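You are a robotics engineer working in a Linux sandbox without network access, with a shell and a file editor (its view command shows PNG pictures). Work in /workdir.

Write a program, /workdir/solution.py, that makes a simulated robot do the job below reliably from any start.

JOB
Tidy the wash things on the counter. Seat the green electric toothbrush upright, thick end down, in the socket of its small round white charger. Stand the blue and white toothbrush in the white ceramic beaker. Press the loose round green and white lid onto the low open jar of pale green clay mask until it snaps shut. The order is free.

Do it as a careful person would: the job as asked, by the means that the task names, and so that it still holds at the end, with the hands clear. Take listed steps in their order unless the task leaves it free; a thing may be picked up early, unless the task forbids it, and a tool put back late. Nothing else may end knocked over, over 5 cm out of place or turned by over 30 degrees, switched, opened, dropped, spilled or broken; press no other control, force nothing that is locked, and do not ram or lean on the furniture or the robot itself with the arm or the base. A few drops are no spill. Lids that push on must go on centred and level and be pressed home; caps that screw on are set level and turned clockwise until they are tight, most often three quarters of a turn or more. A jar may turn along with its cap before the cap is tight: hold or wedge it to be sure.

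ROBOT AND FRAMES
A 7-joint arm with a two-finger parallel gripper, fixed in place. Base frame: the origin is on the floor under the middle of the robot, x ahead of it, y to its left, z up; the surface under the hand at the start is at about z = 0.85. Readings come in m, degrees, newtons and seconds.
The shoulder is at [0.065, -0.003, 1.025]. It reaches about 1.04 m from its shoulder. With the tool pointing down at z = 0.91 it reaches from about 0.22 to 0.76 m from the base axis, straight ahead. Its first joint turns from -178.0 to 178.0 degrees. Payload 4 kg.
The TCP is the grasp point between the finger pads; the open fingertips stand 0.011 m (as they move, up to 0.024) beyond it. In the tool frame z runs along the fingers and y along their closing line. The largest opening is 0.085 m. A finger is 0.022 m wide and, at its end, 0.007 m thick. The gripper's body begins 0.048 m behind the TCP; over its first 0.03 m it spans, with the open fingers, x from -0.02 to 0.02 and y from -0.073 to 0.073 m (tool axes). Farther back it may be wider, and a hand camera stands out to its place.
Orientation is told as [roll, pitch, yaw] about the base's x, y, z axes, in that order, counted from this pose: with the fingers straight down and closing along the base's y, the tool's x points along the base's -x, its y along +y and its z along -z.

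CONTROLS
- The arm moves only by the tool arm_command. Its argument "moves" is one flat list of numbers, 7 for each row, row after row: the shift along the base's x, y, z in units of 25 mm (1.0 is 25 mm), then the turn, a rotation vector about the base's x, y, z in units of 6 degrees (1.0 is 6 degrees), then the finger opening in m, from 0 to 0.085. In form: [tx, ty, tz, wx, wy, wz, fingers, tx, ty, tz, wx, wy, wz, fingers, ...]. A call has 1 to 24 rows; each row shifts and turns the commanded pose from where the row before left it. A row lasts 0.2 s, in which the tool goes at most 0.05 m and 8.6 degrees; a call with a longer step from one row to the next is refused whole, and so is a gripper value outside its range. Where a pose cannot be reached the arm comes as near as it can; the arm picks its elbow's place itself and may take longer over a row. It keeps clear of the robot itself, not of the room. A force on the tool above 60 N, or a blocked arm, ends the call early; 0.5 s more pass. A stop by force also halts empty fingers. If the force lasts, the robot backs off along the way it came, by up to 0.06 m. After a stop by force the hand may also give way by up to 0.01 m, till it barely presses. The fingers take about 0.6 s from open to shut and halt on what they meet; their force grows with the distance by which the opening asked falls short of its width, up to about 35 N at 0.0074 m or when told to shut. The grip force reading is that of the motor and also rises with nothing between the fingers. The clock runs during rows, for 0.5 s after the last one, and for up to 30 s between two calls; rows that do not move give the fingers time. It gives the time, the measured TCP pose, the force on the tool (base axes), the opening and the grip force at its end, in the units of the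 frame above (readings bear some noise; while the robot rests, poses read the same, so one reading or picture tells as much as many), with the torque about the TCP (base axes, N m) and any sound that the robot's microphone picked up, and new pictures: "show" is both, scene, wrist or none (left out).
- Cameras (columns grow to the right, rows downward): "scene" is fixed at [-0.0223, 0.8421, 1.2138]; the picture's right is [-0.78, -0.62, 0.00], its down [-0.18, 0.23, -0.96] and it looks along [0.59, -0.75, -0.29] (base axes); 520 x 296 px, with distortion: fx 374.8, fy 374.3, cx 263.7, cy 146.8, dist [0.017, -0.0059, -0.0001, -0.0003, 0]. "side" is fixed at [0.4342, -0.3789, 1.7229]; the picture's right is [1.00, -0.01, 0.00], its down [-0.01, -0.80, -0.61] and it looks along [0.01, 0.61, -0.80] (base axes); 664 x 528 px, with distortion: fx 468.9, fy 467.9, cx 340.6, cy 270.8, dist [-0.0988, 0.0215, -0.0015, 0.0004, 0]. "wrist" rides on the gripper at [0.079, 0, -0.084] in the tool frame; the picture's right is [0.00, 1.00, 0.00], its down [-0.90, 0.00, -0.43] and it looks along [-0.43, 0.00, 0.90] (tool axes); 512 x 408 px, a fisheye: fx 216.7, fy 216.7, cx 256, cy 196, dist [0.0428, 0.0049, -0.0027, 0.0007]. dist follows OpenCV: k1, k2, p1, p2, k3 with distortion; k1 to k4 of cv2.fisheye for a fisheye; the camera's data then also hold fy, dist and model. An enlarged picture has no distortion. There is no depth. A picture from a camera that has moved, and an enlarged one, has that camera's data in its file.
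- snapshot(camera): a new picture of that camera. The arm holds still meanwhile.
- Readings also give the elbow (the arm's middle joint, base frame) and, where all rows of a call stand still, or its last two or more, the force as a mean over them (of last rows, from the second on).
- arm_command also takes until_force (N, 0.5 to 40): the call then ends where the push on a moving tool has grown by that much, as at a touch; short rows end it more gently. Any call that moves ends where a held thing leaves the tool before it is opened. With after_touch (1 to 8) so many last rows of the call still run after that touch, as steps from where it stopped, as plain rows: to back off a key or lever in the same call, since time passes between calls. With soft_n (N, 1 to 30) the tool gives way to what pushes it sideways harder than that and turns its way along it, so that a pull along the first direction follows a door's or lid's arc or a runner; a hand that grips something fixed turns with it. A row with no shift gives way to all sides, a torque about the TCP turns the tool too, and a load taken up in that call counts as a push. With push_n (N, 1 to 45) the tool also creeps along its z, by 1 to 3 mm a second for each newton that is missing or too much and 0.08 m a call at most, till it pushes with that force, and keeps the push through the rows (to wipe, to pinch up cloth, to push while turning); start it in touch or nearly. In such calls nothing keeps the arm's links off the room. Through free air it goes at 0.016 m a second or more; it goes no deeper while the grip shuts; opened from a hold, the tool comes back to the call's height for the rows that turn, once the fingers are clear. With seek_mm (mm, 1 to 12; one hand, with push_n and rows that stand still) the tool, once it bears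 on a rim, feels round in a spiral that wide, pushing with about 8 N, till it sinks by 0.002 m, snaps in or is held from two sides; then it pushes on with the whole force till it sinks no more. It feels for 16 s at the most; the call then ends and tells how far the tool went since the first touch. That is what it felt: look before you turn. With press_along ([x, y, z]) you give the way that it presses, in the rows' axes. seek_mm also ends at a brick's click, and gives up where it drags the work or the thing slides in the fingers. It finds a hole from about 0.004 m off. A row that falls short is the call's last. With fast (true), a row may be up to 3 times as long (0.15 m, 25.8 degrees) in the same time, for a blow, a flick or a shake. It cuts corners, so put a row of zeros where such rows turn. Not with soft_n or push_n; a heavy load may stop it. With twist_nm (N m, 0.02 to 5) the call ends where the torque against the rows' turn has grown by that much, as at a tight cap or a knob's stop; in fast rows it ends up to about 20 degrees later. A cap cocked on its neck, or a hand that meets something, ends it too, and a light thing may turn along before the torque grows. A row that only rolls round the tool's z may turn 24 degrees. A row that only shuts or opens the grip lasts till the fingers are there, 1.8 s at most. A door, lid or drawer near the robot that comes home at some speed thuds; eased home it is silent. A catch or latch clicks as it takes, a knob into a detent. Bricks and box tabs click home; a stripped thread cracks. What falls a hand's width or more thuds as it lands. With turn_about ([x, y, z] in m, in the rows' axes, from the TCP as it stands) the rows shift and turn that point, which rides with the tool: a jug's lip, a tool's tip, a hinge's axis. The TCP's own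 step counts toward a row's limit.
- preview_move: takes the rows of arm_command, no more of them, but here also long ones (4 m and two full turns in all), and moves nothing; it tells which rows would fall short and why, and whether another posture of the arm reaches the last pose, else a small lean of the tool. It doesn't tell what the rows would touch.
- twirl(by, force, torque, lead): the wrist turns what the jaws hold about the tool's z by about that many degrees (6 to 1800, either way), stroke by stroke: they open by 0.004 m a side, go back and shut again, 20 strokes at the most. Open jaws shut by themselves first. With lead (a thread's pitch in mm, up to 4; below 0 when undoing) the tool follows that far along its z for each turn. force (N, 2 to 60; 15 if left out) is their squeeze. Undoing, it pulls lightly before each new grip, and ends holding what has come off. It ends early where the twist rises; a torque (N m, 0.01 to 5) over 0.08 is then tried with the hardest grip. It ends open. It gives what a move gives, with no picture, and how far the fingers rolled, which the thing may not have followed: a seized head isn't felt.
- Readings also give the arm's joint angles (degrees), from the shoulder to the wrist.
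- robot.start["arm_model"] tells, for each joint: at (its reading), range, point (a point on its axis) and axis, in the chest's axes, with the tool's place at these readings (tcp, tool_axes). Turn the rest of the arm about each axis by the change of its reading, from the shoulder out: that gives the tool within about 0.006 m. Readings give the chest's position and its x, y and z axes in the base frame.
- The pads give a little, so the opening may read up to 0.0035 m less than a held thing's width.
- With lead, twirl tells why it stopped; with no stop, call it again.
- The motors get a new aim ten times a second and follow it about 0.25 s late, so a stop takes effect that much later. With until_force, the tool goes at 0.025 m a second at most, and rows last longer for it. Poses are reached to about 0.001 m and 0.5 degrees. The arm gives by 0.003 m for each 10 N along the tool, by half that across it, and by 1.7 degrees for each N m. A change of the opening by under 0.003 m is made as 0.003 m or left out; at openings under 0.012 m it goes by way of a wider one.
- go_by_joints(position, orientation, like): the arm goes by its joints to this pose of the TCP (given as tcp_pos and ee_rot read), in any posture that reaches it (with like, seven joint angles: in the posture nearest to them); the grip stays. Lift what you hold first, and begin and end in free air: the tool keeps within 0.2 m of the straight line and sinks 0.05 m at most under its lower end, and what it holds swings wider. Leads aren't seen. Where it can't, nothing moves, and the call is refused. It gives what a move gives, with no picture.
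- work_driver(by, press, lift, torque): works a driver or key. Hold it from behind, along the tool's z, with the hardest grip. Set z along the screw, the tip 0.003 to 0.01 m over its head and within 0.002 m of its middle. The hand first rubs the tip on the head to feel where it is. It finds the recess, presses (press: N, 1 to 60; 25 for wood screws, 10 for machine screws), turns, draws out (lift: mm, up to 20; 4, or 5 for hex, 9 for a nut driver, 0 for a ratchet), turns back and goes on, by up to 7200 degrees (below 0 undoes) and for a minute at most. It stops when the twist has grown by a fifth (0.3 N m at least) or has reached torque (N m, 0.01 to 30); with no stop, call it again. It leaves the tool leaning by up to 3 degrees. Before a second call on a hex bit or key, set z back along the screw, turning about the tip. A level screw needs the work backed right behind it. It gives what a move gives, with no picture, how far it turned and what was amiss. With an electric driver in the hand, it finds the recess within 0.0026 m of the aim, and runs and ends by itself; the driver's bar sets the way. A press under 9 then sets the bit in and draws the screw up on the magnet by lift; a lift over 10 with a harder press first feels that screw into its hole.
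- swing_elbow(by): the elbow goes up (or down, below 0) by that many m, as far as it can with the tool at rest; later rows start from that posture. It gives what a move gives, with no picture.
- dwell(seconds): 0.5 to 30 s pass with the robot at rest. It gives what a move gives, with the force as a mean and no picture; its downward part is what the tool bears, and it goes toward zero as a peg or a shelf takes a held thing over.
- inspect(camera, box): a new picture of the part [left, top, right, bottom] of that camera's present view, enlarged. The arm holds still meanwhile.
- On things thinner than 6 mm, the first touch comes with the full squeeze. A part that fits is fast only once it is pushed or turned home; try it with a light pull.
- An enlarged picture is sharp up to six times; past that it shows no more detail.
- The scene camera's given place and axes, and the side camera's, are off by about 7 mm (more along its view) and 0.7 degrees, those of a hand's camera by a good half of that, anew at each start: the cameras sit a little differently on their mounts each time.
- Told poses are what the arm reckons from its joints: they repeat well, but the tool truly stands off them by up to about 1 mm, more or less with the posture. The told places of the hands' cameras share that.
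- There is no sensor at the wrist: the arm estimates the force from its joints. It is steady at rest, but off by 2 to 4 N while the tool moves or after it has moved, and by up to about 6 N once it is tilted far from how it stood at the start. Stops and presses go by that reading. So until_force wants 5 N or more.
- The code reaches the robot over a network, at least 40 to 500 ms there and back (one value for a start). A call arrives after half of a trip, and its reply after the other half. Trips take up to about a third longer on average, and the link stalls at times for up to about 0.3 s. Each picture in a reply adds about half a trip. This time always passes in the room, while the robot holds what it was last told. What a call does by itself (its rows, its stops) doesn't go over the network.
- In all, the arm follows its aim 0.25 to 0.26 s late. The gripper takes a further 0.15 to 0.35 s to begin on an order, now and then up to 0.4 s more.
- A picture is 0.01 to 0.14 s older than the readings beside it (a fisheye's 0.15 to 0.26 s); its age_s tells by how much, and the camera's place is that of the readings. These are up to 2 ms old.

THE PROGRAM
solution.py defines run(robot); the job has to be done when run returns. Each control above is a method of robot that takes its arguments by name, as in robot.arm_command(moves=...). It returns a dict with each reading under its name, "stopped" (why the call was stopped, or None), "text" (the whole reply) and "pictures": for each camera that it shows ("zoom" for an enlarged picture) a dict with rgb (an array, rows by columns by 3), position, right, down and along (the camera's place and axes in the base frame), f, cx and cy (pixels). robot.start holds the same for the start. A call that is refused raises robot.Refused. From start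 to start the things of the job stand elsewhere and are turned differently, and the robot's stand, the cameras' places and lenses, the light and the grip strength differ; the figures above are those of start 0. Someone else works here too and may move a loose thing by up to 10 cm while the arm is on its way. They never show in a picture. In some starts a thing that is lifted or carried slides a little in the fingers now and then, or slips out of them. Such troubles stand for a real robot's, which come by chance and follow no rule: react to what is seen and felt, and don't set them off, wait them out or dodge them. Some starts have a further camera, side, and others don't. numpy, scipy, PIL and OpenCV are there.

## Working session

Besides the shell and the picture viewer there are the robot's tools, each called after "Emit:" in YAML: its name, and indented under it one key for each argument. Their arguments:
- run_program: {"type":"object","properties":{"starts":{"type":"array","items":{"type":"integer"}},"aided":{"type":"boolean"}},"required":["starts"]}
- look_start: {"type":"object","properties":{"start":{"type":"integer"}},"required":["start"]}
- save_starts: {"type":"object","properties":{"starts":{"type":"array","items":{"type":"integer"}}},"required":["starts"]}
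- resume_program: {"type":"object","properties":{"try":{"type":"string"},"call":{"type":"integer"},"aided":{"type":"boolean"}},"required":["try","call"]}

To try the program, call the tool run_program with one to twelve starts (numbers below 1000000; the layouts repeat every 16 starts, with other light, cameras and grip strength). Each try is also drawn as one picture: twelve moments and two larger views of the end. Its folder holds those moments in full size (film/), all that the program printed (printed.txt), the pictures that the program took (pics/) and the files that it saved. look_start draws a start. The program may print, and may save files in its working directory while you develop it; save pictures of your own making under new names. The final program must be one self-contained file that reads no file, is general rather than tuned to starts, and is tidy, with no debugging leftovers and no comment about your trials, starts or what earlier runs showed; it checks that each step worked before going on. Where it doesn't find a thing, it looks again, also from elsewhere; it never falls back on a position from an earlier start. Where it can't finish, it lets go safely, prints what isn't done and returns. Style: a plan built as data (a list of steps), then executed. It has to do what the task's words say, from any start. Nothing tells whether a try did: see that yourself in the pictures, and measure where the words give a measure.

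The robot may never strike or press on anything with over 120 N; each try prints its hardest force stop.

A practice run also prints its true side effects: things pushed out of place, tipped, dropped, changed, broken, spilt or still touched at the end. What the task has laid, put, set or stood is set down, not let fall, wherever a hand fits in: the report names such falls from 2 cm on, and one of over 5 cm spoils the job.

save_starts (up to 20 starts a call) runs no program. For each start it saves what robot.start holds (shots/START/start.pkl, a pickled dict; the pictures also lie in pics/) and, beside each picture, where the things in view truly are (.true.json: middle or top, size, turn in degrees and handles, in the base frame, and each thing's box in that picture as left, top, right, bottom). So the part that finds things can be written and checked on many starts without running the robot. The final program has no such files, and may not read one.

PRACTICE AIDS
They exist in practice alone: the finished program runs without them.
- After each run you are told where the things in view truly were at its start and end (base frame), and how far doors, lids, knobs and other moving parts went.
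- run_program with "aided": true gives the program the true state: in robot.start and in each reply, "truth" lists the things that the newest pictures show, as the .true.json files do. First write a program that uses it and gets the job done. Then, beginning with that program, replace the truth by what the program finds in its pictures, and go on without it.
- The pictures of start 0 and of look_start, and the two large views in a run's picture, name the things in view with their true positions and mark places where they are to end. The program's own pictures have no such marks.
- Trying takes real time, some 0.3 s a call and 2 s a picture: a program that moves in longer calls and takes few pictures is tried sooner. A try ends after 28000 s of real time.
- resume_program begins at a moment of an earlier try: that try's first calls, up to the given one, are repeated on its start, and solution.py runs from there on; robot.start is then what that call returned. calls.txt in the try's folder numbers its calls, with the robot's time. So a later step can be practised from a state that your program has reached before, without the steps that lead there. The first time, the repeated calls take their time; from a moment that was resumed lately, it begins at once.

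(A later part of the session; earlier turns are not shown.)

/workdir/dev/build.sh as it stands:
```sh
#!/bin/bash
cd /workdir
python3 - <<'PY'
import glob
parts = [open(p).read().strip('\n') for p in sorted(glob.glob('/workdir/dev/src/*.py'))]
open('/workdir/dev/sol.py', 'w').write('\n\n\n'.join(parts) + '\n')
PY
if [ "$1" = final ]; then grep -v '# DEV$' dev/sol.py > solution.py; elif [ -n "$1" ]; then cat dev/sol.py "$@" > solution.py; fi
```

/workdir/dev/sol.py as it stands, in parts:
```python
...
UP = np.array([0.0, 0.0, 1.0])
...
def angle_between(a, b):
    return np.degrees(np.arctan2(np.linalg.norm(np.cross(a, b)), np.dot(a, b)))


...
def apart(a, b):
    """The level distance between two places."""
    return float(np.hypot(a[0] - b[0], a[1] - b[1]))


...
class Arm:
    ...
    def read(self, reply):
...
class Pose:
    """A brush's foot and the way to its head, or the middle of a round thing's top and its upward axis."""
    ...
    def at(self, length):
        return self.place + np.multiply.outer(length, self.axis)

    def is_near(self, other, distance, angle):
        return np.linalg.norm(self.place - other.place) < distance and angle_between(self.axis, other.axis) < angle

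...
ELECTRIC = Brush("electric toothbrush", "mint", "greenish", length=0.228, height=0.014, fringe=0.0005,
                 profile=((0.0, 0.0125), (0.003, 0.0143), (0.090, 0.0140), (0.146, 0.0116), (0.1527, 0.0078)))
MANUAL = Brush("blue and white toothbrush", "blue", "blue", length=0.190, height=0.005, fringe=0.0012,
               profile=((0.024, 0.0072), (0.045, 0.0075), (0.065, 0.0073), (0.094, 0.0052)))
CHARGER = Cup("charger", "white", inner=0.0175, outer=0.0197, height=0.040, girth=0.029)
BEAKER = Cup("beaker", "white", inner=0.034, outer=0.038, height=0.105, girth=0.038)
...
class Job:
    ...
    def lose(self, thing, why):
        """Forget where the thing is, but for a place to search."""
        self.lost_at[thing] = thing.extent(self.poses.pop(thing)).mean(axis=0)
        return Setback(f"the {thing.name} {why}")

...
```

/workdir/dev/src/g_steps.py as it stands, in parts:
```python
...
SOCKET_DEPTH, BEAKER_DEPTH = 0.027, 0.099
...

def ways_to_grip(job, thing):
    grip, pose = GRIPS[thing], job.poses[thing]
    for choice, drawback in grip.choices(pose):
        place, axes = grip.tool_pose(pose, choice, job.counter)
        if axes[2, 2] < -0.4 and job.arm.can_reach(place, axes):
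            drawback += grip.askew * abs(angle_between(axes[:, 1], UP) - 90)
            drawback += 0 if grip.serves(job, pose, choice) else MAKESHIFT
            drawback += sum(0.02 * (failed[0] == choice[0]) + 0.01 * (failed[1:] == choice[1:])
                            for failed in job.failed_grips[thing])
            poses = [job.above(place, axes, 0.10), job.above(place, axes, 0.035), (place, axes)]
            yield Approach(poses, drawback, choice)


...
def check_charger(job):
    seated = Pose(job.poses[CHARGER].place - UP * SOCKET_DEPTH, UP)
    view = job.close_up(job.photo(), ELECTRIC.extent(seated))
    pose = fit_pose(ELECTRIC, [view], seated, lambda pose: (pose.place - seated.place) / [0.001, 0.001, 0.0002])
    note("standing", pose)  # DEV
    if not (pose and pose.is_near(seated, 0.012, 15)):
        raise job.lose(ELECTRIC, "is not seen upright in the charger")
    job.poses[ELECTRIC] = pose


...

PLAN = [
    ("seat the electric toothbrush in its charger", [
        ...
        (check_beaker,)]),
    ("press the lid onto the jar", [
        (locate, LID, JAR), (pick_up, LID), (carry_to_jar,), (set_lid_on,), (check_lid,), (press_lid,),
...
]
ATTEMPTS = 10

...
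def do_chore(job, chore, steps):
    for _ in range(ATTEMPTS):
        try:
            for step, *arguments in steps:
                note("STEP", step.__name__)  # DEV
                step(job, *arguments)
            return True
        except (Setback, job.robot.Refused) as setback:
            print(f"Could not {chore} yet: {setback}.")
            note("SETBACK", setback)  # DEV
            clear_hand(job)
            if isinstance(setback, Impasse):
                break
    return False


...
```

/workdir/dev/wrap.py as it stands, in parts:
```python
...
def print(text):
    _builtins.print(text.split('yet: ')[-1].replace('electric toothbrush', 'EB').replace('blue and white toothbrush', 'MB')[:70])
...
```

Emit:
run_program:
  starts: [306,307,308,309,310,311,312,313,314,315,316,317]

```text
start 306: the program ran to its end; ended at 520 s after 434 calls; force stops 0; side effects: none; picture: runs/025_start306/film.png
truly, at the start (base frame, m): electric toothbrush middle [0.351, 0.012, 0.864], turned -174.0 degrees; charging cup top [0.803, 0.016, 0.863], turned 96.0 degrees; toothbrush middle [0.428, -0.329, 0.858], turned 32.0 degrees; clay mask jar middle [0.36, -0.471, 0.875], turned -3.0 degrees; tumbler middle [0.555, -0.111, 0.903], turned 96.0 degrees; tumbler middle [0.574, -0.008, 0.903], turned 96.0 degrees; toothbrush key middle [0.352, 0.006, 0.878], slid to -0.0 (shut 0.0, open 0.002); coaster middle [0.555, -0.111, 0.852], turned 96.0 degrees; coaster middle [0.574, -0.008, 0.852], turned 96.0 degrees; hair dryer middle [0.604, 0.167, 0.888], turned 96.0 degrees; lid middle [0.67, -0.34, 0.938], turned -80.0 degrees; guest tray middle [0.636, -0.304, 0.861], turned 96.0 degrees; small conditioner bottle middle [0.67, -0.34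, 0.899], turned -80.0 degrees; lid middle [0.675, -0.39, 0.938], turned -89.0 degrees; small shampoo bottle middle [0.675, -0.39, 0.899], turned -89.0 degrees
truly, at the end (base frame, m): electric toothbrush middle [0.801, 0.015, 0.978], turned -122.0 degrees; charging cup top [0.803, 0.016, 0.863], turned 96.0 degrees; toothbrush middle [0.812, -0.316, 0.939], turned 21.0 degrees; clay mask jar middle [0.36, -0.472, 0.875], turned -3.0 degrees; lid middle [0.36, -0.472, 0.898], turned -56.0 degrees; lid middle [0.596, -0.499, 0.932], turned -74.0 degrees; small shower gel bottle middle [0.596, -0.499, 0.893], turned -74.0 degrees; lid middle [0.675, -0.39, 0.938], turned -89.0 degrees; lid middle [0.67, -0.34, 0.938], turned -80.0 degrees; small shampoo bottle middle [0.675, -0.39, 0.899], turned -89.0 degrees; small conditioner bottle middle [0.67, -0.34, 0.899], turned -80.0 degrees; guest tray middle [0.636, -0.304, 0.861], turned 96.0 degrees; nail brush middle [0.726, -0.495, 0.867], turned 171.0 degrees; tumbler middle [0.555, -0.111, 0.903], turned 96.0 degrees; top right drawer middle [0.515, -0.687, 0.667], slid to 0.0 (shut 0.0, open 0.42); coaster middle [0.555, -0.111, 0.852], turned 96.0 degrees
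truly, parts that move: toothbrush key slides from 0 (shut) to 2 (open) mm: -0 at the start, -0 to -0 on the way, -0 at the end; hair dryer switch slides from 0 (shut) to 16 (open) mm: 0 at the start, 0 to 0 on the way, 0 at the end; top left drawer slides from 0 (shut) to 420 (open) mm: 0 at the start, 0 to 0 on the way, 0 at the end; top right drawer slides from 0 (shut) to 420 (open) mm: 0 at the start, 0 to 0 on the way, 0 at the end
Could not seat the electric toothbrush in its charger yet: the electric toothbrush is not where it was.
Could not seat the electric toothbrush in its charger yet: it slipped out of the fingers.
Could not seat the electric toothbrush in its charger yet: the electric toothbrush has to be laid down and gripped anew.
Could not stand the toothbrush in the beaker yet: it slipped out of the fingers.
Could not stand the toothbrush in the beaker yet: the blue and white toothbrush is not where it was.
Could not stand the toothbrush in the beaker yet: the blue and white toothbrush is not where it was.
Could not stand the toothbrush in the beaker yet: the blue and white toothbrush is not where it was.
Could not stand the toothbrush in the beaker yet: the blue and white toothbrush is not where it was.
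Could not stand the toothbrush in the beaker yet: the blue and white toothbrush is not where it was.
Could not stand the toothbrush in the beaker yet: the blue and white toothbrush is not where it was.
Could not stand the toothbrush in the beaker yet: the blue and white toothbrush is not where it was.
Could not stand the toothbrush in the beaker yet: the blue and white toothbrush is not where it was.
Could not stand the toothbrush in the beaker yet: the blue and white toothbrush is not where it was.
Not done: stand the toothbrush in the beaker

start 307: the program ran to its end; ended at 545 s after 330 calls; force stops 0; side effects: none; picture: runs/025_start307/film.png
truly, at the start (base frame, m): electric toothbrush middle [0.312, 0.307, 0.864], turned -128.0 degrees; charging cup top [0.624, 0.634, 0.863], turned 142.0 degrees; toothbrush middle [0.484, 0.175, 0.858], turned 45.0 degrees; brush mug top [0.59, 0.5, 0.857], turned -111.0 degrees; clay mask jar middle [0.643, 0.188, 0.875], turned -8.0 degrees; lid middle [0.776, -0.031, 0.855], turned 142.0 degrees
truly, at the end (base frame, m): electric toothbrush middle [0.624, 0.635, 0.978], turned 164.0 degrees; charging cup top [0.624, 0.634, 0.863], turned 142.0 degrees; toothbrush middle [0.59, 0.516, 0.941], turned 99.0 degrees; brush mug top [0.59, 0.5, 0.857], turned -111.0 degrees; clay mask jar middle [0.642, 0.188, 0.875], turned -9.0 degrees; lid middle [0.642, 0.188, 0.898], turned -138.0 degrees; lid middle [0.787, 0.291, 0.938], turned -34.0 degrees; lid middle [0.826, 0.26, 0.938], turned -43.0 degrees; guest tray middle [0.737, 0.292, 0.861], turned 142.0 degrees; small conditioner bottle middle [0.787, 0.291, 0.899], turned -34.0 degrees; lid middle [0.85, 0.127, 0.932], turned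 -28.0 degrees; small shampoo bottle middle [0.826, 0.26, 0.899], turned -43.0 degrees; tumbler middle [0.543, 0.368, 0.903], turned 142.0 degrees; small shower gel bottle middle [0.85, 0.127, 0.893], turned -28.0 degrees; coaster middle [0.543, 0.368, 0.852], turned 142.0 degrees; nail brush middle [0.938, 0.224, 0.867], turned -143.0 degrees
truly, parts that move: toothbrush key slides from 0 (shut) to 2 (open) mm: -0 at the start, -0 to 0.2 on the way, -0 at the end; hair dryer switch slides from 0 (shut) to 16 (open) mm: 0 at the start, 0 to 0 on the way, 0 at the end; left cupboard door turns from 0 (shut) to 100 (open) degrees: 0 at the start, 0 to 0 on the way, 0 at the end; top right drawer slides from 0 (shut) to 420 (open) mm: 0 at the start, 0 to 0 on the way, 0 at the end
Could not seat the electric toothbrush in its charger yet: it slipped out of the fingers.
Could not seat the electric toothbrush in its charger yet: it slipped out of the fingers.
Could not seat the electric toothbrush in its charger yet: it slipped out of the fingers.
Could not seat the electric toothbrush in its charger yet: the electric toothbrush is not where it was.
Could not seat the electric toothbrush in its charger yet: it slipped out of the fingers.
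Could not seat the electric toothbrush in its charger yet: it slipped out of the fingers.
All done.

start 308: the program ran to its end; ended at 595 s after 370 calls; force stops 0; side effects: none; picture: runs/025_start308/film.png
truly, at the start (base frame, m): electric toothbrush middle [0.321, 0.266, 0.864], turned -141.0 degrees; charging cup top [0.698, 0.516, 0.863], turned 129.0 degrees; toothbrush middle [0.641, 0.086, 0.858], turned 133.0 degrees; brush mug top [0.809, 0.303, 0.857], turned -71.0 degrees; clay mask jar middle [0.591, -0.037, 0.875], turned -83.0 degrees; lid middle [0.698, -0.167, 0.855], turned 129.0 degrees
truly, at the end (base frame, m): electric toothbrush middle [0.699, 0.515, 0.978], turned -87.0 degrees; charging cup top [0.7, 0.516, 0.863], turned 135.0 degrees; toothbrush middle [0.824, 0.32, 0.95], turned 49.0 degrees; brush mug top [0.809, 0.303, 0.857], turned -71.0 degrees; clay mask jar middle [0.592, -0.037, 0.875], turned -83.0 degrees; lid middle [0.592, -0.037, 0.898], turned -131.0 degrees; lid middle [0.805, -0.029, 0.932], turned -41.0 degrees; small shower gel bottle middle [0.805, -0.029, 0.893], turned -41.0 degrees; lid middle [0.78, 0.144, 0.938], turned -47.0 degrees; lid middle [0.811, 0.106, 0.938], turned -56.0 degrees; guest tray middle [0.731, 0.157, 0.861], turned 129.0 degrees; small conditioner bottle middle [0.78, 0.144, 0.899], turned -47.0 degrees; small shampoo bottle middle [0.811, 0.106, 0.899], turned -56.0 degrees; tumbler middle [0.559, 0.274, 0.903], turned 129.0 degrees; coaster middle [0.559, 0.274, 0.852], turned 129.0 degrees; nail brush middle [0.912, 0.045, 0.867], turned -156.0 degrees
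truly, parts that move: toothbrush key slides from 0 (shut) to 2 (open) mm: -0 at the start, -0 to -0 on the way, -0 at the end; hair dryer switch slides from 0 (shut) to 16 (open) mm: 0 at the start, 0 to 0 on the way, 0 at the end; left cupboard door turns from 0 (shut) to 100 (open) degrees: 0 at the start, 0 to 0 on the way, 0 at the end; door lever turns from 0 (shut) to 40 (open) degrees: -0 at the start, -0 to -0 on the way, -0 at the end; top right drawer slides from 0 (shut) to 420 (open) mm: 0 at the start, 0 to 0 on the way, 0 at the end
Could not seat the electric toothbrush in its charger yet: the electric toothbrush is not where it was.
Could not seat the electric toothbrush in its charger yet: it slipped out of the fingers.
Could not seat the electric toothbrush in its charger yet: it slipped out of the fingers.
Could not seat the electric toothbrush in its charger yet: it slipped out of the fingers.
Could not seat the electric toothbrush in its charger yet: it slipped out of the fingers.
Could not seat the electric toothbrush in its charger yet: the electric toothbrush has to be laid down and gripped anew.
Could not clear the hand yet: it slipped out of the fingers.
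Could not seat the electric toothbrush in its charger yet: the electric toothbrush has to be laid down and gripped anew.
All done.

start 309: the program ran to its end; ended at 184 s after 132 calls; force stops 0; side effects: none; picture: runs/025_start309/film.png
truly, at the start (base frame, m): electric toothbrush middle [0.06, 0.369, 0.864], turned -90.0 degrees; charging cup top [0.104, 0.819, 0.863], turned 180.0 degrees; toothbrush middle [0.281, 0.384, 0.858], turned 150.0 degrees; brush mug top [0.187, 0.688, 0.857], turned -5.0 degrees; clay mask jar middle [0.47, 0.344, 0.875], turned -68.0 degrees; lid middle [0.634, 0.388, 0.855], turned 180.0 degrees; lid middle [0.594, 0.558, 0.932], turned 10.0 degrees
truly, at the end (base frame, m): electric toothbrush middle [0.105, 0.817, 0.978], turned -168.0 degrees; charging cup top [0.104, 0.819, 0.863], turned 180.0 degrees; toothbrush middle [0.172, 0.706, 0.95], turned 132.0 degrees; brush mug top [0.187, 0.688, 0.857], turned -5.0 degrees; clay mask jar middle [0.471, 0.345, 0.875], turned -68.0 degrees; lid middle [0.471, 0.345, 0.898], turned -40.0 degrees; lid middle [0.594, 0.558, 0.932], turned 10.0 degrees; small shower gel bottle middle [0.594, 0.558, 0.893], turned 10.0 degrees; lid middle [0.494, 0.648, 0.938], turned -5.0 degrees; lid middle [0.444, 0.648, 0.938], turned 4.0 degrees; guest tray middle [0.404, 0.618, 0.861], turned 180.0 degrees; small shampoo bottle middle [0.494, 0.648, 0.899], turned -5.0 degrees; small conditioner bottle middle [0.444, 0.648, 0.899], turned 4.0 degrees; tumbler middle [0.204, 0.559, 0.903], turned 180.0 degrees; coaster middle [0.204, 0.559, 0.852], turned 180.0 degrees; nail brush middle [0.604, 0.688, 0.867], turned -105.0 degrees
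truly, parts that move: toothbrush key slides from 0 (shut) to 2 (open) mm: -0 at the start, -0 to -0 on the way, -0 at the end; hair dryer switch slides from 0 (shut) to 16 (open) mm: 0 at the start, 0 to 0 on the way, 0 at the end; top left drawer slides from 0 (shut) to 420 (open) mm: 0 at the start, 0 to 0 on the way, 0 at the end; left cupboard door turns from 0 (shut) to 100 (open) degrees: 0 at the start, 0 to 0 on the way, 0 at the end; make-up mirror light key slides from 0 (shut) to 2 (open) mm: -0 at the start, -0 to -0 on the way, -0 at the end
All done.

start 310: the program ran to its end; ended at 282 s after 205 calls; force stops 0; side effects: none; picture: runs/025_start310/film.png
truly, at the start (base frame, m): electric toothbrush middle [0.317, 0.289, 0.864], turned -137.0 degrees; charging cup top [0.677, 0.563, 0.863], turned 133.0 degrees; toothbrush middle [0.498, -0.038, 0.858], turned 129.0 degrees; brush mug top [0.61, 0.455, 0.857], turned 18.0 degrees; clay mask jar middle [0.625, 0.004, 0.875], turned -50.0 degrees; toothbrush key middle [0.321, 0.284, 0.878], slid to -0.0 (shut 0.0, open 0.002); tumbler middle [0.554, 0.313, 0.903], turned 133.0 degrees; tumbler middle [0.508, 0.406, 0.903], turned 133.0 degrees; coaster middle [0.554, 0.313, 0.852], turned 133.0 degrees; coaster middle [0.508, 0.406, 0.852], turned 133.0 degrees; hair dryer middle [0.427, 0.565, 0.888], turned 133.0 degrees; toothbrush beaker middle [0.61, 0.455, 0.903], turned 18.0 degrees; hair dryer switch middle [0.471, 0.532, 0.904], slid to 0.0 (shut 0.0, open 0.016); lid middle [0.783, 0.198, 0.938], turned -43.0 degrees; guest tray middle [0.734, 0.207, 0.861], turned 133.0 degrees; small conditioner bottle middle [0.783, 0.198, 0.899], turned -43.0 degrees
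truly, at the end (base frame, m): electric toothbrush middle [0.675, 0.561, 0.978], turned 146.0 degrees; charging cup top [0.677, 0.563, 0.863], turned 133.0 degrees; toothbrush middle [0.609, 0.471, 0.941], turned 94.0 degrees; brush mug top [0.61, 0.455, 0.857], turned 18.0 degrees; clay mask jar middle [0.625, 0.004, 0.875], turned -50.0 degrees; lid middle [0.625, 0.004, 0.898], turned -83.0 degrees; lid middle [0.819, 0.027, 0.932], turned -37.0 degrees; small shower gel bottle middle [0.819, 0.027, 0.893], turned -37.0 degrees; lid middle [0.817, 0.161, 0.938], turned -52.0 degrees; lid middle [0.783, 0.198, 0.938], turned -43.0 degrees; small shampoo bottle middle [0.817, 0.161, 0.899], turned -52.0 degrees; small conditioner bottle middle [0.783, 0.198, 0.899], turned -43.0 degrees; guest tray middle [0.734, 0.207, 0.861], turned 133.0 degrees; tumbler middle [0.554, 0.313, 0.903], turned 133.0 degrees; nail brush middle [0.921, 0.108, 0.867], turned -152.0 degrees; coaster middle [0.554, 0.313, 0.852], turned 133.0 degrees
truly, parts that move: toothbrush key slides from 0 (shut) to 2 (open) mm: -0 at the start, -0 to -0 on the way, -0 at the end; hair dryer switch slides from 0 (shut) to 16 (open) mm: 0 at the start, 0 to 0 on the way, 0 at the end; top left drawer slides from 0 (shut) to 420 (open) mm: 0 at the start, 0 to 0 on the way, 0 at the end; left cupboard door turns from 0 (shut) to 100 (open) degrees: 0 at the start, 0 to 0 on the way, 0 at the end; right cupboard door turns from 0 (shut) to 100 (open) degrees: 0 at the start, 0 to 0 on the way, 0 at the end; make-up mirror light key slides from 0 (shut) to 2 (open) mm: -0 at the start, -0 to -0 on the way, -0 at the end; top right drawer slides from 0 (shut) to 420 (open) mm: 0 at the start, 0 to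 0 on the way, 0 at the end
Could not stand the toothbrush in the beaker yet: it slipped out of the fingers.
Could not press the lid onto the jar yet: it slipped out of the fingers.
All done.

start 311: the program ran to its end; ended at 227 s after 132 calls; force stops 0; side effects: none; picture: runs/025_start311/film.png
truly, at the start (base frame, m): electric toothbrush middle [0.379, 0.028, 0.864], turned -177.0 degrees; charging cup top [0.831, 0.009, 0.863], turned 93.0 degrees; toothbrush middle [0.336, -0.239, 0.858], turned -22.0 degrees; brush mug top [0.73, -0.079, 0.857], turned -21.0 degrees; clay mask jar middle [0.328, -0.654, 0.875], turned -146.0 degrees; lid middle [0.432, -0.544, 0.855], turned 93.0 degrees
truly, at the end (base frame, m): electric toothbrush middle [0.831, 0.009, 0.978], turned 111.0 degrees; charging cup top [0.831, 0.009, 0.863], turned 93.0 degrees; toothbrush middle [0.743, -0.065, 0.941], turned 21.0 degrees; brush mug top [0.73, -0.079, 0.857], turned -21.0 degrees; clay mask jar middle [0.329, -0.654, 0.875], turned -146.0 degrees; lid middle [0.329, -0.654, 0.898], turned -22.0 degrees; lid middle [0.6, -0.495, 0.932], turned -77.0 degrees; small shower gel bottle middle [0.6, -0.495, 0.893], turned -77.0 degrees; top right drawer middle [0.51, -0.679, 0.667], slid to 0.0 (shut 0.0, open 0.42); face cloth middle [0.685, -0.727, 0.853], its own corners [[0.83, -0.848, 0.853], [0.811, -0.601, 0.853], [0.557, -0.615, 0.853], [0.576, -0.862, 0.853]], 100% lying open; lid middle [0.684, -0.39, 0.938], turned -92.0 degrees
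truly, parts that move: toothbrush key slides from 0 (shut) to 2 (open) mm: -0 at the start, -0 to -0 on the way, -0 at the end; hair dryer switch slides from 0 (shut) to 16 (open) mm: 0 at the start, 0 to 0 on the way, 0 at the end; top right drawer slides from 0 (shut) to 420 (open) mm: 0 at the start, 0 to 0 on the way, 0 at the end
All done.

start 312: the program ran to its end; ended at 290 s after 226 calls; force stops 0; side effects: none; picture: runs/025_start312/film.png
truly, at the start (base frame, m): electric toothbrush middle [0.306, 0.29, 0.864], turned -134.0 degrees; charging cup top [0.651, 0.583, 0.863], turned 136.0 degrees; toothbrush middle [0.515, -0.023, 0.858], turned 131.0 degrees; brush mug top [0.675, 0.475, 0.857], turned -159.0 degrees; clay mask jar middle [0.625, 0.005, 0.875], turned -144.0 degrees; lid middle [0.733, -0.094, 0.855], turned 136.0 degrees; lid middle [0.822, 0.056, 0.932], turned -34.0 degrees; toothbrush key middle [0.311, 0.286, 0.878], slid to -0.0 (shut 0.0, open 0.002); small shower gel bottle middle [0.822, 0.056, 0.893], turned -34.0 degrees; tumbler middle [0.542, 0.327, 0.903], turned 136.0 degrees; lid middle [0.777, 0.225, 0.938], turned -40.0 degrees
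truly, at the end (base frame, m): electric toothbrush middle [0.65, 0.582, 0.978], turned -82.0 degrees; charging cup top [0.651, 0.583, 0.863], turned 136.0 degrees; toothbrush middle [0.687, 0.486, 0.941], turned 51.0 degrees; brush mug top [0.675, 0.475, 0.857], turned -159.0 degrees; clay mask jar middle [0.625, 0.005, 0.875], turned -144.0 degrees; lid middle [0.625, 0.005, 0.898], turned -109.0 degrees; lid middle [0.822, 0.056, 0.932], turned -34.0 degrees; small shower gel bottle middle [0.822, 0.056, 0.893], turned -34.0 degrees; lid middle [0.813, 0.19, 0.938], turned -49.0 degrees; lid middle [0.777, 0.225, 0.938], turned -40.0 degrees; small shampoo bottle middle [0.813, 0.19, 0.899], turned -49.0 degrees; small conditioner bottle middle [0.777, 0.225, 0.899], turned -40.0 degrees; guest tray middle [0.728, 0.231, 0.861], turned 136.0 degrees; tumbler middle [0.542, 0.327, 0.903], turned 136.0 degrees; nail brush middle [0.92, 0.142, 0.867], turned -149.0 degrees; coaster middle [0.542, 0.327, 0.852], turned 136.0 degrees
truly, parts that move: toothbrush key slides from 0 (shut) to 2 (open) mm: -0 at the start, -0 to -0 on the way, -0 at the end; hair dryer switch slides from 0 (shut) to 16 (open) mm: 0 at the start, 0 to 0 on the way, 0 at the end
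Could not seat the electric toothbrush in its charger yet: it slipped out of the fingers.
Could not seat the electric toothbrush in its charger yet: the electric toothbrush is not where it was.
Could not stand the toothbrush in the beaker yet: it slipped out of the fingers.
All done.

start 313: the program ran to its end; ended at 203 s after 165 calls; force stops 0; side effects: none; picture: runs/025_start313/film.png
truly, at the start (base frame, m): electric toothbrush middle [0.016, 0.377, 0.864], turned -87.0 degrees; charging cup top [0.036, 0.829, 0.863], turned -177.0 degrees; toothbrush middle [0.227, 0.459, 0.858], turned -170.0 degrees; brush mug top [0.09, 0.722, 0.857], turned -116.0 degrees; clay mask jar middle [0.272, 0.367, 0.875], turned 118.0 degrees; tumbler middle [0.15, 0.574, 0.903], turned -177.0 degrees; toothbrush key middle [0.023, 0.377, 0.878], slid to -0.0 (shut 0.0, open 0.002); coaster middle [0.15, 0.574, 0.852], turned -177.0 degrees; lid middle [0.385, 0.677, 0.938], turned 7.0 degrees; lid middle [0.589, 0.428, 0.855], turned -177.0 degrees; lid middle [0.54, 0.595, 0.932], turned 13.0 degrees; guest tray middle [0.347, 0.645, 0.861], turned -177.0 degrees; lid middle [0.435, 0.68, 0.938], turned -2.0 degrees; small conditioner bottle middle [0.385, 0.677, 0.899], turned 7.0 degrees; small shower gel bottle middle [0.54, 0.595, 0.893], turned 13.0 degrees; small shampoo bottle middle [0.435, 0.68, 0.899], turned -2.0 degrees
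truly, at the end (base frame, m): electric toothbrush middle [0.035, 0.826, 0.978], turned 30.0 degrees; charging cup top [0.036, 0.829, 0.863], turned -177.0 degrees; toothbrush middle [0.078, 0.732, 0.941], turned 142.0 degrees; brush mug top [0.09, 0.722, 0.857], turned -116.0 degrees; clay mask jar middle [0.273, 0.366, 0.875], turned 118.0 degrees; lid middle [0.273, 0.366, 0.898], turned -40.0 degrees; tumbler middle [0.15, 0.574, 0.903], turned -177.0 degrees; coaster middle [0.15, 0.574, 0.852], turned -177.0 degrees; guest tray middle [0.347, 0.645, 0.861], turned -177.0 degrees; lid middle [0.385, 0.677, 0.938], turned 7.0 degrees; tumbler middle [0.049, 0.599, 0.903], turned -177.0 degrees; small conditioner bottle middle [0.385, 0.677, 0.899], turned 7.0 degrees; lid middle [0.435, 0.68, 0.938], turned -2.0 degrees; lid middle [0.54, 0.595, 0.932], turned 13.0 degrees; coaster middle [0.049, 0.599, 0.852], turned -177.0 degrees; small shampoo bottle middle [0.435, 0.68, 0.899], turned -2.0 degrees
truly, parts that move: toothbrush key slides from 0 (shut) to 2 (open) mm: -0 at the start, -0 to -0 on the way, -0 at the end; hair dryer switch slides from 0 (shut) to 16 (open) mm: 0 at the start, 0 to 0 on the way, 0 at the end; make-up mirror light key slides from 0 (shut) to 2 (open) mm: -0 at the start, -0 to -0 on the way, -0 at the end
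Could not seat the electric toothbrush in its charger yet: the electric toothbrush is not where it was.
All done.

start 314: the program ran to its end; ended at 255 s after 200 calls; force stops 0; side effects: none; picture: runs/025_start314/film.png
truly, at the start (base frame, m): electric toothbrush middle [0.365, 0.248, 0.864], turned -142.0 degrees; charging cup top [0.745, 0.493, 0.863], turned 128.0 degrees; toothbrush middle [0.539, 0.112, 0.858], turned 38.0 degrees; brush mug top [0.729, 0.349, 0.857], turned 142.0 degrees; clay mask jar middle [0.558, -0.041, 0.875], turned -52.0 degrees; toothbrush key middle [0.369, 0.243, 0.878], slid to -0.0 (shut 0.0, open 0.002); tumbler middle [0.565, 0.35, 0.903], turned 128.0 degrees; hair dryer middle [0.496, 0.514, 0.888], turned 128.0 degrees; tumbler middle [0.603, 0.253, 0.903], turned 128.0 degrees; coaster middle [0.565, 0.35, 0.852], turned 128.0 degrees; hair dryer switch middle [0.537, 0.479, 0.904], slid to 0.0 (shut 0.0, open 0.016); coaster middle [0.603, 0.253, 0.852], turned 128.0 degrees
truly, at the end (base frame, m): electric toothbrush middle [0.744, 0.492, 0.978], turned 141.0 degrees; charging cup top [0.745, 0.493, 0.863], turned 128.0 degrees; toothbrush middle [0.735, 0.371, 0.95], turned 77.0 degrees; brush mug top [0.729, 0.349, 0.857], turned 142.0 degrees; clay mask jar middle [0.558, -0.041, 0.875], turned -51.0 degrees; lid middle [0.558, -0.041, 0.898], turned -85.0 degrees; lid middle [0.846, -0.052, 0.932], turned -42.0 degrees; small shower gel bottle middle [0.846, -0.052, 0.893], turned -42.0 degrees; lid middle [0.823, 0.121, 0.938], turned -48.0 degrees; guest tray middle [0.775, 0.134, 0.861], turned 128.0 degrees; tumbler middle [0.603, 0.253, 0.903], turned 128.0 degrees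; lid middle [0.854, 0.082, 0.938], turned -57.0 degrees; small conditioner bottle middle [0.823, 0.121, 0.899], turned -48.0 degrees; coaster middle [0.603, 0.253, 0.852], turned 128.0 degrees; small shampoo bottle middle [0.854, 0.082, 0.899], turned -57.0 degrees; tumbler middle [0.565, 0.35, 0.903], turned 128.0 degrees
truly, parts that move: toothbrush key slides from 0 (shut) to 2 (open) mm: -0 at the start, -0 to -0 on the way, -0 at the end; hair dryer switch slides from 0 (shut) to 16 (open) mm: 0 at the start, 0 to 0 on the way, 0 at the end; top left drawer slides from 0 (shut) to 420 (open) mm: 0 at the start, 0 to 0 on the way, 0 at the end; left cupboard door turns from 0 (shut) to 100 (open) degrees: 0 at the start, 0 to 0 on the way, 0 at the end; top right drawer slides from 0 (shut) to 420 (open) mm: 0 at the start, 0 to 0 on the way, 0 at the end
Could not stand the toothbrush in the beaker yet: the blue and white toothbrush has to be laid down and gripped anew.
Could not stand the toothbrush in the beaker yet: it slipped out of the fingers.
All done.

start 315: the program ran to its end; ended at 302 s after 185 calls; force stops 0; side effects: none; picture: runs/025_start315/film.png
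truly, at the start (base frame, m): electric toothbrush middle [0.377, 0.05, 0.864], turned -174.0 degrees; charging cup top [0.83, 0.051, 0.863], turned 96.0 degrees; toothbrush middle [0.516, -0.433, 0.858], turned -91.0 degrees; brush mug top [0.717, 0.046, 0.857], turned 62.0 degrees; clay mask jar middle [0.383, -0.393, 0.875], turned -136.0 degrees; lid middle [0.455, -0.519, 0.855], turned 96.0 degrees
truly, at the end (base frame, m): electric toothbrush middle [0.828, 0.051, 0.978], turned 114.0 degrees; charging cup top [0.83, 0.051, 0.863], turned 96.0 degrees; toothbrush middle [0.738, 0.036, 0.95], turned -24.0 degrees; brush mug top [0.717, 0.046, 0.857], turned 62.0 degrees; clay mask jar middle [0.383, -0.393, 0.875], turned -136.0 degrees; lid middle [0.383, -0.393, 0.898], turned 54.0 degrees; lid middle [0.62, -0.463, 0.932], turned -74.0 degrees; small shower gel bottle middle [0.62, -0.463, 0.893], turned -74.0 degrees; lid middle [0.7, -0.354, 0.938], turned -89.0 degrees; lid middle [0.695, -0.304, 0.938], turned -80.0 degrees; small shampoo bottle middle [0.7, -0.354, 0.899], turned -89.0 degrees; guest tray middle [0.661, -0.268, 0.861], turned 96.0 degrees; small conditioner bottle middle [0.695, -0.304, 0.899], turned -80.0 degrees; tumbler middle [0.581, -0.075, 0.903], turned 96.0 degrees; nail brush middle [0.75, -0.459, 0.867], turned 171.0 degrees; coaster middle [0.581, -0.075, 0.852], turned 96.0 degrees
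truly, parts that move: toothbrush key slides from 0 (shut) to 2 (open) mm: -0 at the start, -0 to -0 on the way, -0 at the end; hair dryer switch slides from 0 (shut) to 16 (open) mm: 0 at the start, 0 to 0 on the way, 0 at the end
Could not stand the toothbrush in the beaker yet: the blue and white toothbrush has to be laid down and gripped anew.
All done.

start 316: the program ran to its end; ended at 193 s after 133 calls; force stops 0; side effects: none; picture: runs/025_start316/film.png
truly, at the start (base frame, m): electric toothbrush middle [0.351, 0.244, 0.864], turned -140.0 degrees; charging cup top [0.724, 0.499, 0.863], turned 130.0 degrees; toothbrush middle [0.468, 0.015, 0.858], turned -118.0 degrees; brush mug top [0.825, 0.302, 0.857], turned 175.0 degrees; clay mask jar middle [0.666, 0.056, 0.875], turned -146.0 degrees; toothbrush key middle [0.355, 0.239, 0.878], slid to -0.0 (shut 0.0, open 0.002); hair dryer middle [0.475, 0.514, 0.888], turned 130.0 degrees; tumbler middle [0.548, 0.352, 0.903], turned 130.0 degrees; hair dryer switch middle [0.517, 0.479, 0.904], slid to 0.0 (shut 0.0, open 0.016); tumbler middle [0.589, 0.256, 0.903], turned 130.0 degrees; coaster middle [0.548, 0.352, 0.852], turned 130.0 degrees; coaster middle [0.589, 0.256, 0.852], turned 130.0 degrees
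truly, at the end (base frame, m): electric toothbrush middle [0.724, 0.498, 0.978], turned 145.0 degrees; charging cup top [0.724, 0.499, 0.863], turned 130.0 degrees; toothbrush middle [0.843, 0.316, 0.95], turned 39.0 degrees; brush mug top [0.825, 0.302, 0.857], turned 175.0 degrees; clay mask jar middle [0.667, 0.056, 0.875], turned -147.0 degrees; lid middle [0.667, 0.056, 0.898], turned -152.0 degrees; lid middle [0.812, 0.129, 0.938], turned -46.0 degrees; lid middle [0.844, 0.091, 0.938], turned -55.0 degrees; small conditioner bottle middle [0.812, 0.129, 0.899], turned -46.0 degrees; guest tray middle [0.763, 0.141, 0.861], turned 130.0 degrees; lid middle [0.839, -0.043, 0.932], turned -40.0 degrees; small shampoo bottle middle [0.844, 0.091, 0.899], turned -55.0 degrees; small shower gel bottle middle [0.839, -0.043, 0.893], turned -40.0 degrees; tumbler middle [0.589, 0.256, 0.903], turned 130.0 degrees; coaster middle [0.589, 0.256, 0.852], turned 130.0 degrees; nail brush middle [0.945, 0.032, 0.867], turned -155.0 degrees
truly, parts that move: toothbrush key slides from 0 (shut) to 2 (open) mm: -0 at the start, -0 to -0 on the way, -0 at the end; hair dryer switch slides from 0 (shut) to 16 (open) mm: 0 at the start, 0 to 0 on the way, 0 at the end; top left drawer slides from 0 (shut) to 420 (open) mm: 0 at the start, 0 to 0 on the way, 0 at the end; left cupboard door turns from 0 (shut) to 100 (open) degrees: 0 at the start, 0 to 0 on the way, 0 at the end; top right drawer slides from 0 (shut) to 420 (open) mm: 0 at the start, 0 to 0 on the way, 0 at the end
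All done.

start 317: the program ran to its end; ended at 238 s after 172 calls; force stops 0; side effects: none; picture: runs/025_start317/film.png
truly, at the start (base frame, m): electric toothbrush middle [0.422, -0.025, 0.864], turned -180.0 degrees; charging cup top [0.872, -0.068, 0.863], turned 90.0 degrees; toothbrush middle [0.439, -0.273, 0.858], turned -62.0 degrees; brush mug top [0.814, -0.409, 0.857], turned 23.0 degrees; clay mask jar middle [0.344, -0.475, 0.875], turned -8.0 degrees
truly, at the end (base frame, m): electric toothbrush middle [0.87, -0.069, 0.978], turned 106.0 degrees; charging cup top [0.872, -0.068, 0.863], turned 90.0 degrees; toothbrush middle [0.829, -0.428, 0.95], turned -47.0 degrees; brush mug top [0.814, -0.409, 0.857], turned 23.0 degrees; clay mask jar middle [0.344, -0.475, 0.875], turned -8.0 degrees; lid middle [0.344, -0.475, 0.898], turned -46.0 degrees; lid middle [0.613, -0.559, 0.932], turned -80.0 degrees; small shower gel bottle middle [0.613, -0.559, 0.893], turned -80.0 degrees; lid middle [0.703, -0.458, 0.938], turned -95.0 degrees; lid middle [0.703, -0.408, 0.938], turned -86.0 degrees; small shampoo bottle middle [0.703, -0.458, 0.899], turned -95.0 degrees; guest tray middle [0.673, -0.369, 0.861], turned 90.0 degrees; small conditioner bottle middle [0.703, -0.408, 0.899], turned -86.0 degrees; tumbler middle [0.612, -0.169, 0.903], turned 90.0 degrees; nail brush middle [0.743, -0.568, 0.867], turned 165.0 degrees; coaster middle [0.612, -0.169, 0.852], turned 90.0 degrees
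truly, parts that move: hair dryer switch slides from 0 (shut) to 16 (open) mm: 0 at the start, 0 to 0 on the way, 0 at the end; toothbrush key slides from 0 (shut) to 2 (open) mm: -0 at the start, -0 to -0 on the way, -0 at the end; top left drawer slides from 0 (shut) to 420 (open) mm: 0 at the start, 0 to 0 on the way, 0 at the end; left cupboard door turns from 0 (shut) to 100 (open) degrees: 0 at the start, 0 to 0 on the way, 0 at the end; top right drawer slides from 0 (shut) to 420 (open) mm: 0 at the start, 0 to 0 on the way, 0 at the end
Could not stand the toothbrush in the beaker yet: it slipped out of the fingers.
All done.
```

View /workdir/runs/025_start306/film.png

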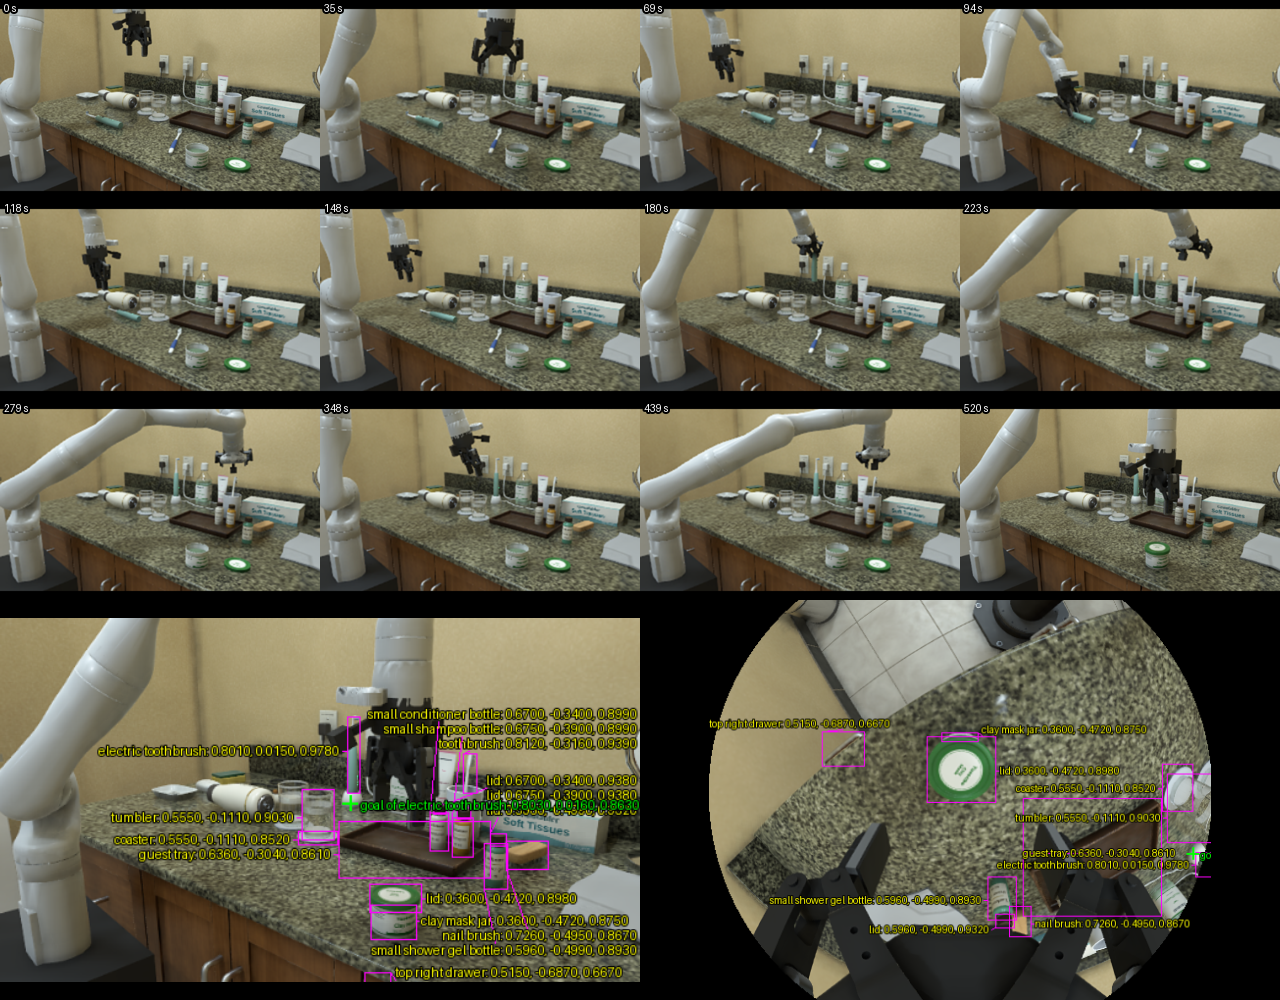

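```bash
cd /workdir/runs/025_start306; ls; ls pics | wc -l; grep -n "left the tool\|heard" calls.txt | cut -c1-260; head -3 calls.txt | cut -c1-300; grep -h -o '"name": "brush mug"[^}]*' /workdir/shots/2/pics/*.true.json 2>/dev/null | head -2; python3 - <<'PY'
import json,glob
for p in glob.glob('/workdir/shots/2/**/*.true.json',recursive=True)+glob.glob('/workdir/shots/18/**/*.true.json',recursive=True):
    d=json.load(open(p))
    for t in (d if isinstance(d,list) else d.get('things',[])):
        if 'mug' in t['name'] or 'beaker' in t['name']: print(p,t)
PY
grep -h "TRUE brush mug" /workdir/runs/*_start{2,34,50,66}/trace.txt | sort | uniq -c | head
```

```text
calls.txt
film
film.png
pics
printed.txt
solution.py
264
1 14.4 s go_by_joints
2 15.2 s arm_command
3 15.3 s snapshot
"name": "brush mug", "top": [0.791, -0.323, 0.857], "size": [0.048, 0.048], "yaw": 22.0
"name": "brush mug", "top": [0.791, -0.323, 0.857], "size": [0.048, 0.048], "yaw": 22.0
/workdir/shots/2/pics/000_wrist.true.json {'name': 'brush mug', 'top': [0.791, -0.323, 0.857], 'size': [0.048, 0.048], 'yaw': 22.0}
/workdir/shots/2/pics/000_side.true.json {'name': 'brush mug', 'top': [0.791, -0.323, 0.857], 'size': [0.048, 0.048], 'yaw': 22.0}
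/workdir/shots/2/pics/000_scene.true.json {'name': 'brush mug', 'top': [0.791, -0.323, 0.857], 'size': [0.048, 0.048], 'yaw': 22.0}
      3    TRUE brush mug [0.79, -0.323, 0.857] 22.0 None
      3    TRUE brush mug [0.791, -0.323, 0.857] 22.0 None
```

```bash
cd /workdir/dev && python3 - <<'PY'
p='src/g_steps.py'
s=open(p).read()
old='''def ways_to_grip(job, thing):'''
new='''def seated_brush(job):
    return Pose(job.poses[CHARGER].place - UP * SOCKET_DEPTH, UP)


def is_in_charger(job):
    return job.poses[ELECTRIC].is_near(seated_brush(job), 0.012, 15)


def is_in_beaker(job):
    brush, rim = job.poses[MANUAL], job.poses[BEAKER].place
    handle = brush.at(MANUAL.middle)
    return apart(handle, rim) < BEAKER.inner and handle[2] < rim[2] and angle_between(brush.axis, UP) < 45


def ways_to_grip(job, thing):'''
s=s.replace(old,new,1)
old='''    seated = Pose(job.poses[CHARGER].place - UP * SOCKET_DEPTH, UP)
    view'''
assert old in s
s=s.replace(old,'''    seated = seated_brush(job)
    view''')
old=s[s.index("PLAN = ["):s.index('''    ("press the lid onto the jar"''')]
new='''# A step that returns True has found its chore done already: a brush that slips may land where it belongs.
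PLAN = [
    ("seat the electric toothbrush in its charger", [
        (locate, ELECTRIC, CHARGER), (is_in_charger,), (pick_up, ELECTRIC), (carry_to_charger,), (seat_in_charger,),
        (draw_back,), (check_charger,)]),
    ("stand the toothbrush in the beaker", [
        (locate, MANUAL, BEAKER), (is_in_beaker,), (pick_up, MANUAL), (carry_to_beaker,), (stand_in_beaker,),
        (draw_back,), (check_beaker,)]),
'''
s=s.replace(old,new)
s=s.replace('''                step(job, *arguments)
            return True''','''                if step(job, *arguments):
                    break
            return True''')
s=s.replace("ATTEMPTS = 10","ATTEMPTS = 15")
open(p,'w').write(s)
PY
cat > forget.py <<'PY'


def _forget(job, thing):
    if thing.name not in job.__dict__.setdefault('forgot', []):
        job.forgot.append(thing.name)
        raise job.lose(thing, 'FORGOTTEN')
    print('REDONE ' + thing.name)
PLAN[0][1].append((_forget, ELECTRIC))
PLAN[1][1].append((_forget, MANUAL))
del PLAN[2]
ATTEMPTS = 6
PY
./build.sh dev/wrap.py dev/forget.py; awk '$2>205 && $2<226' ../runs/025_start306/calls.txt | tr '\n' ';'
```

```text
165 206.5 s arm_command;166 207.9 s arm_command;167 209.5 s arm_command;168 211.0 s arm_command;169 211.1 s snapshot;170 211.2 s inspect;171 212.8 s arm_command;172 213.0 s preview_move;173 216.6 s arm_command;174 216.7 s snapshot;175 216.8 s inspect;176 216.9 s snapshot;177 217.0 s inspect;178 218.9 s arm_command;179 219.6 s arm_command;180 221.2 s arm_command;181 222.8 s arm_command;182 223.0 s preview_move;
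```

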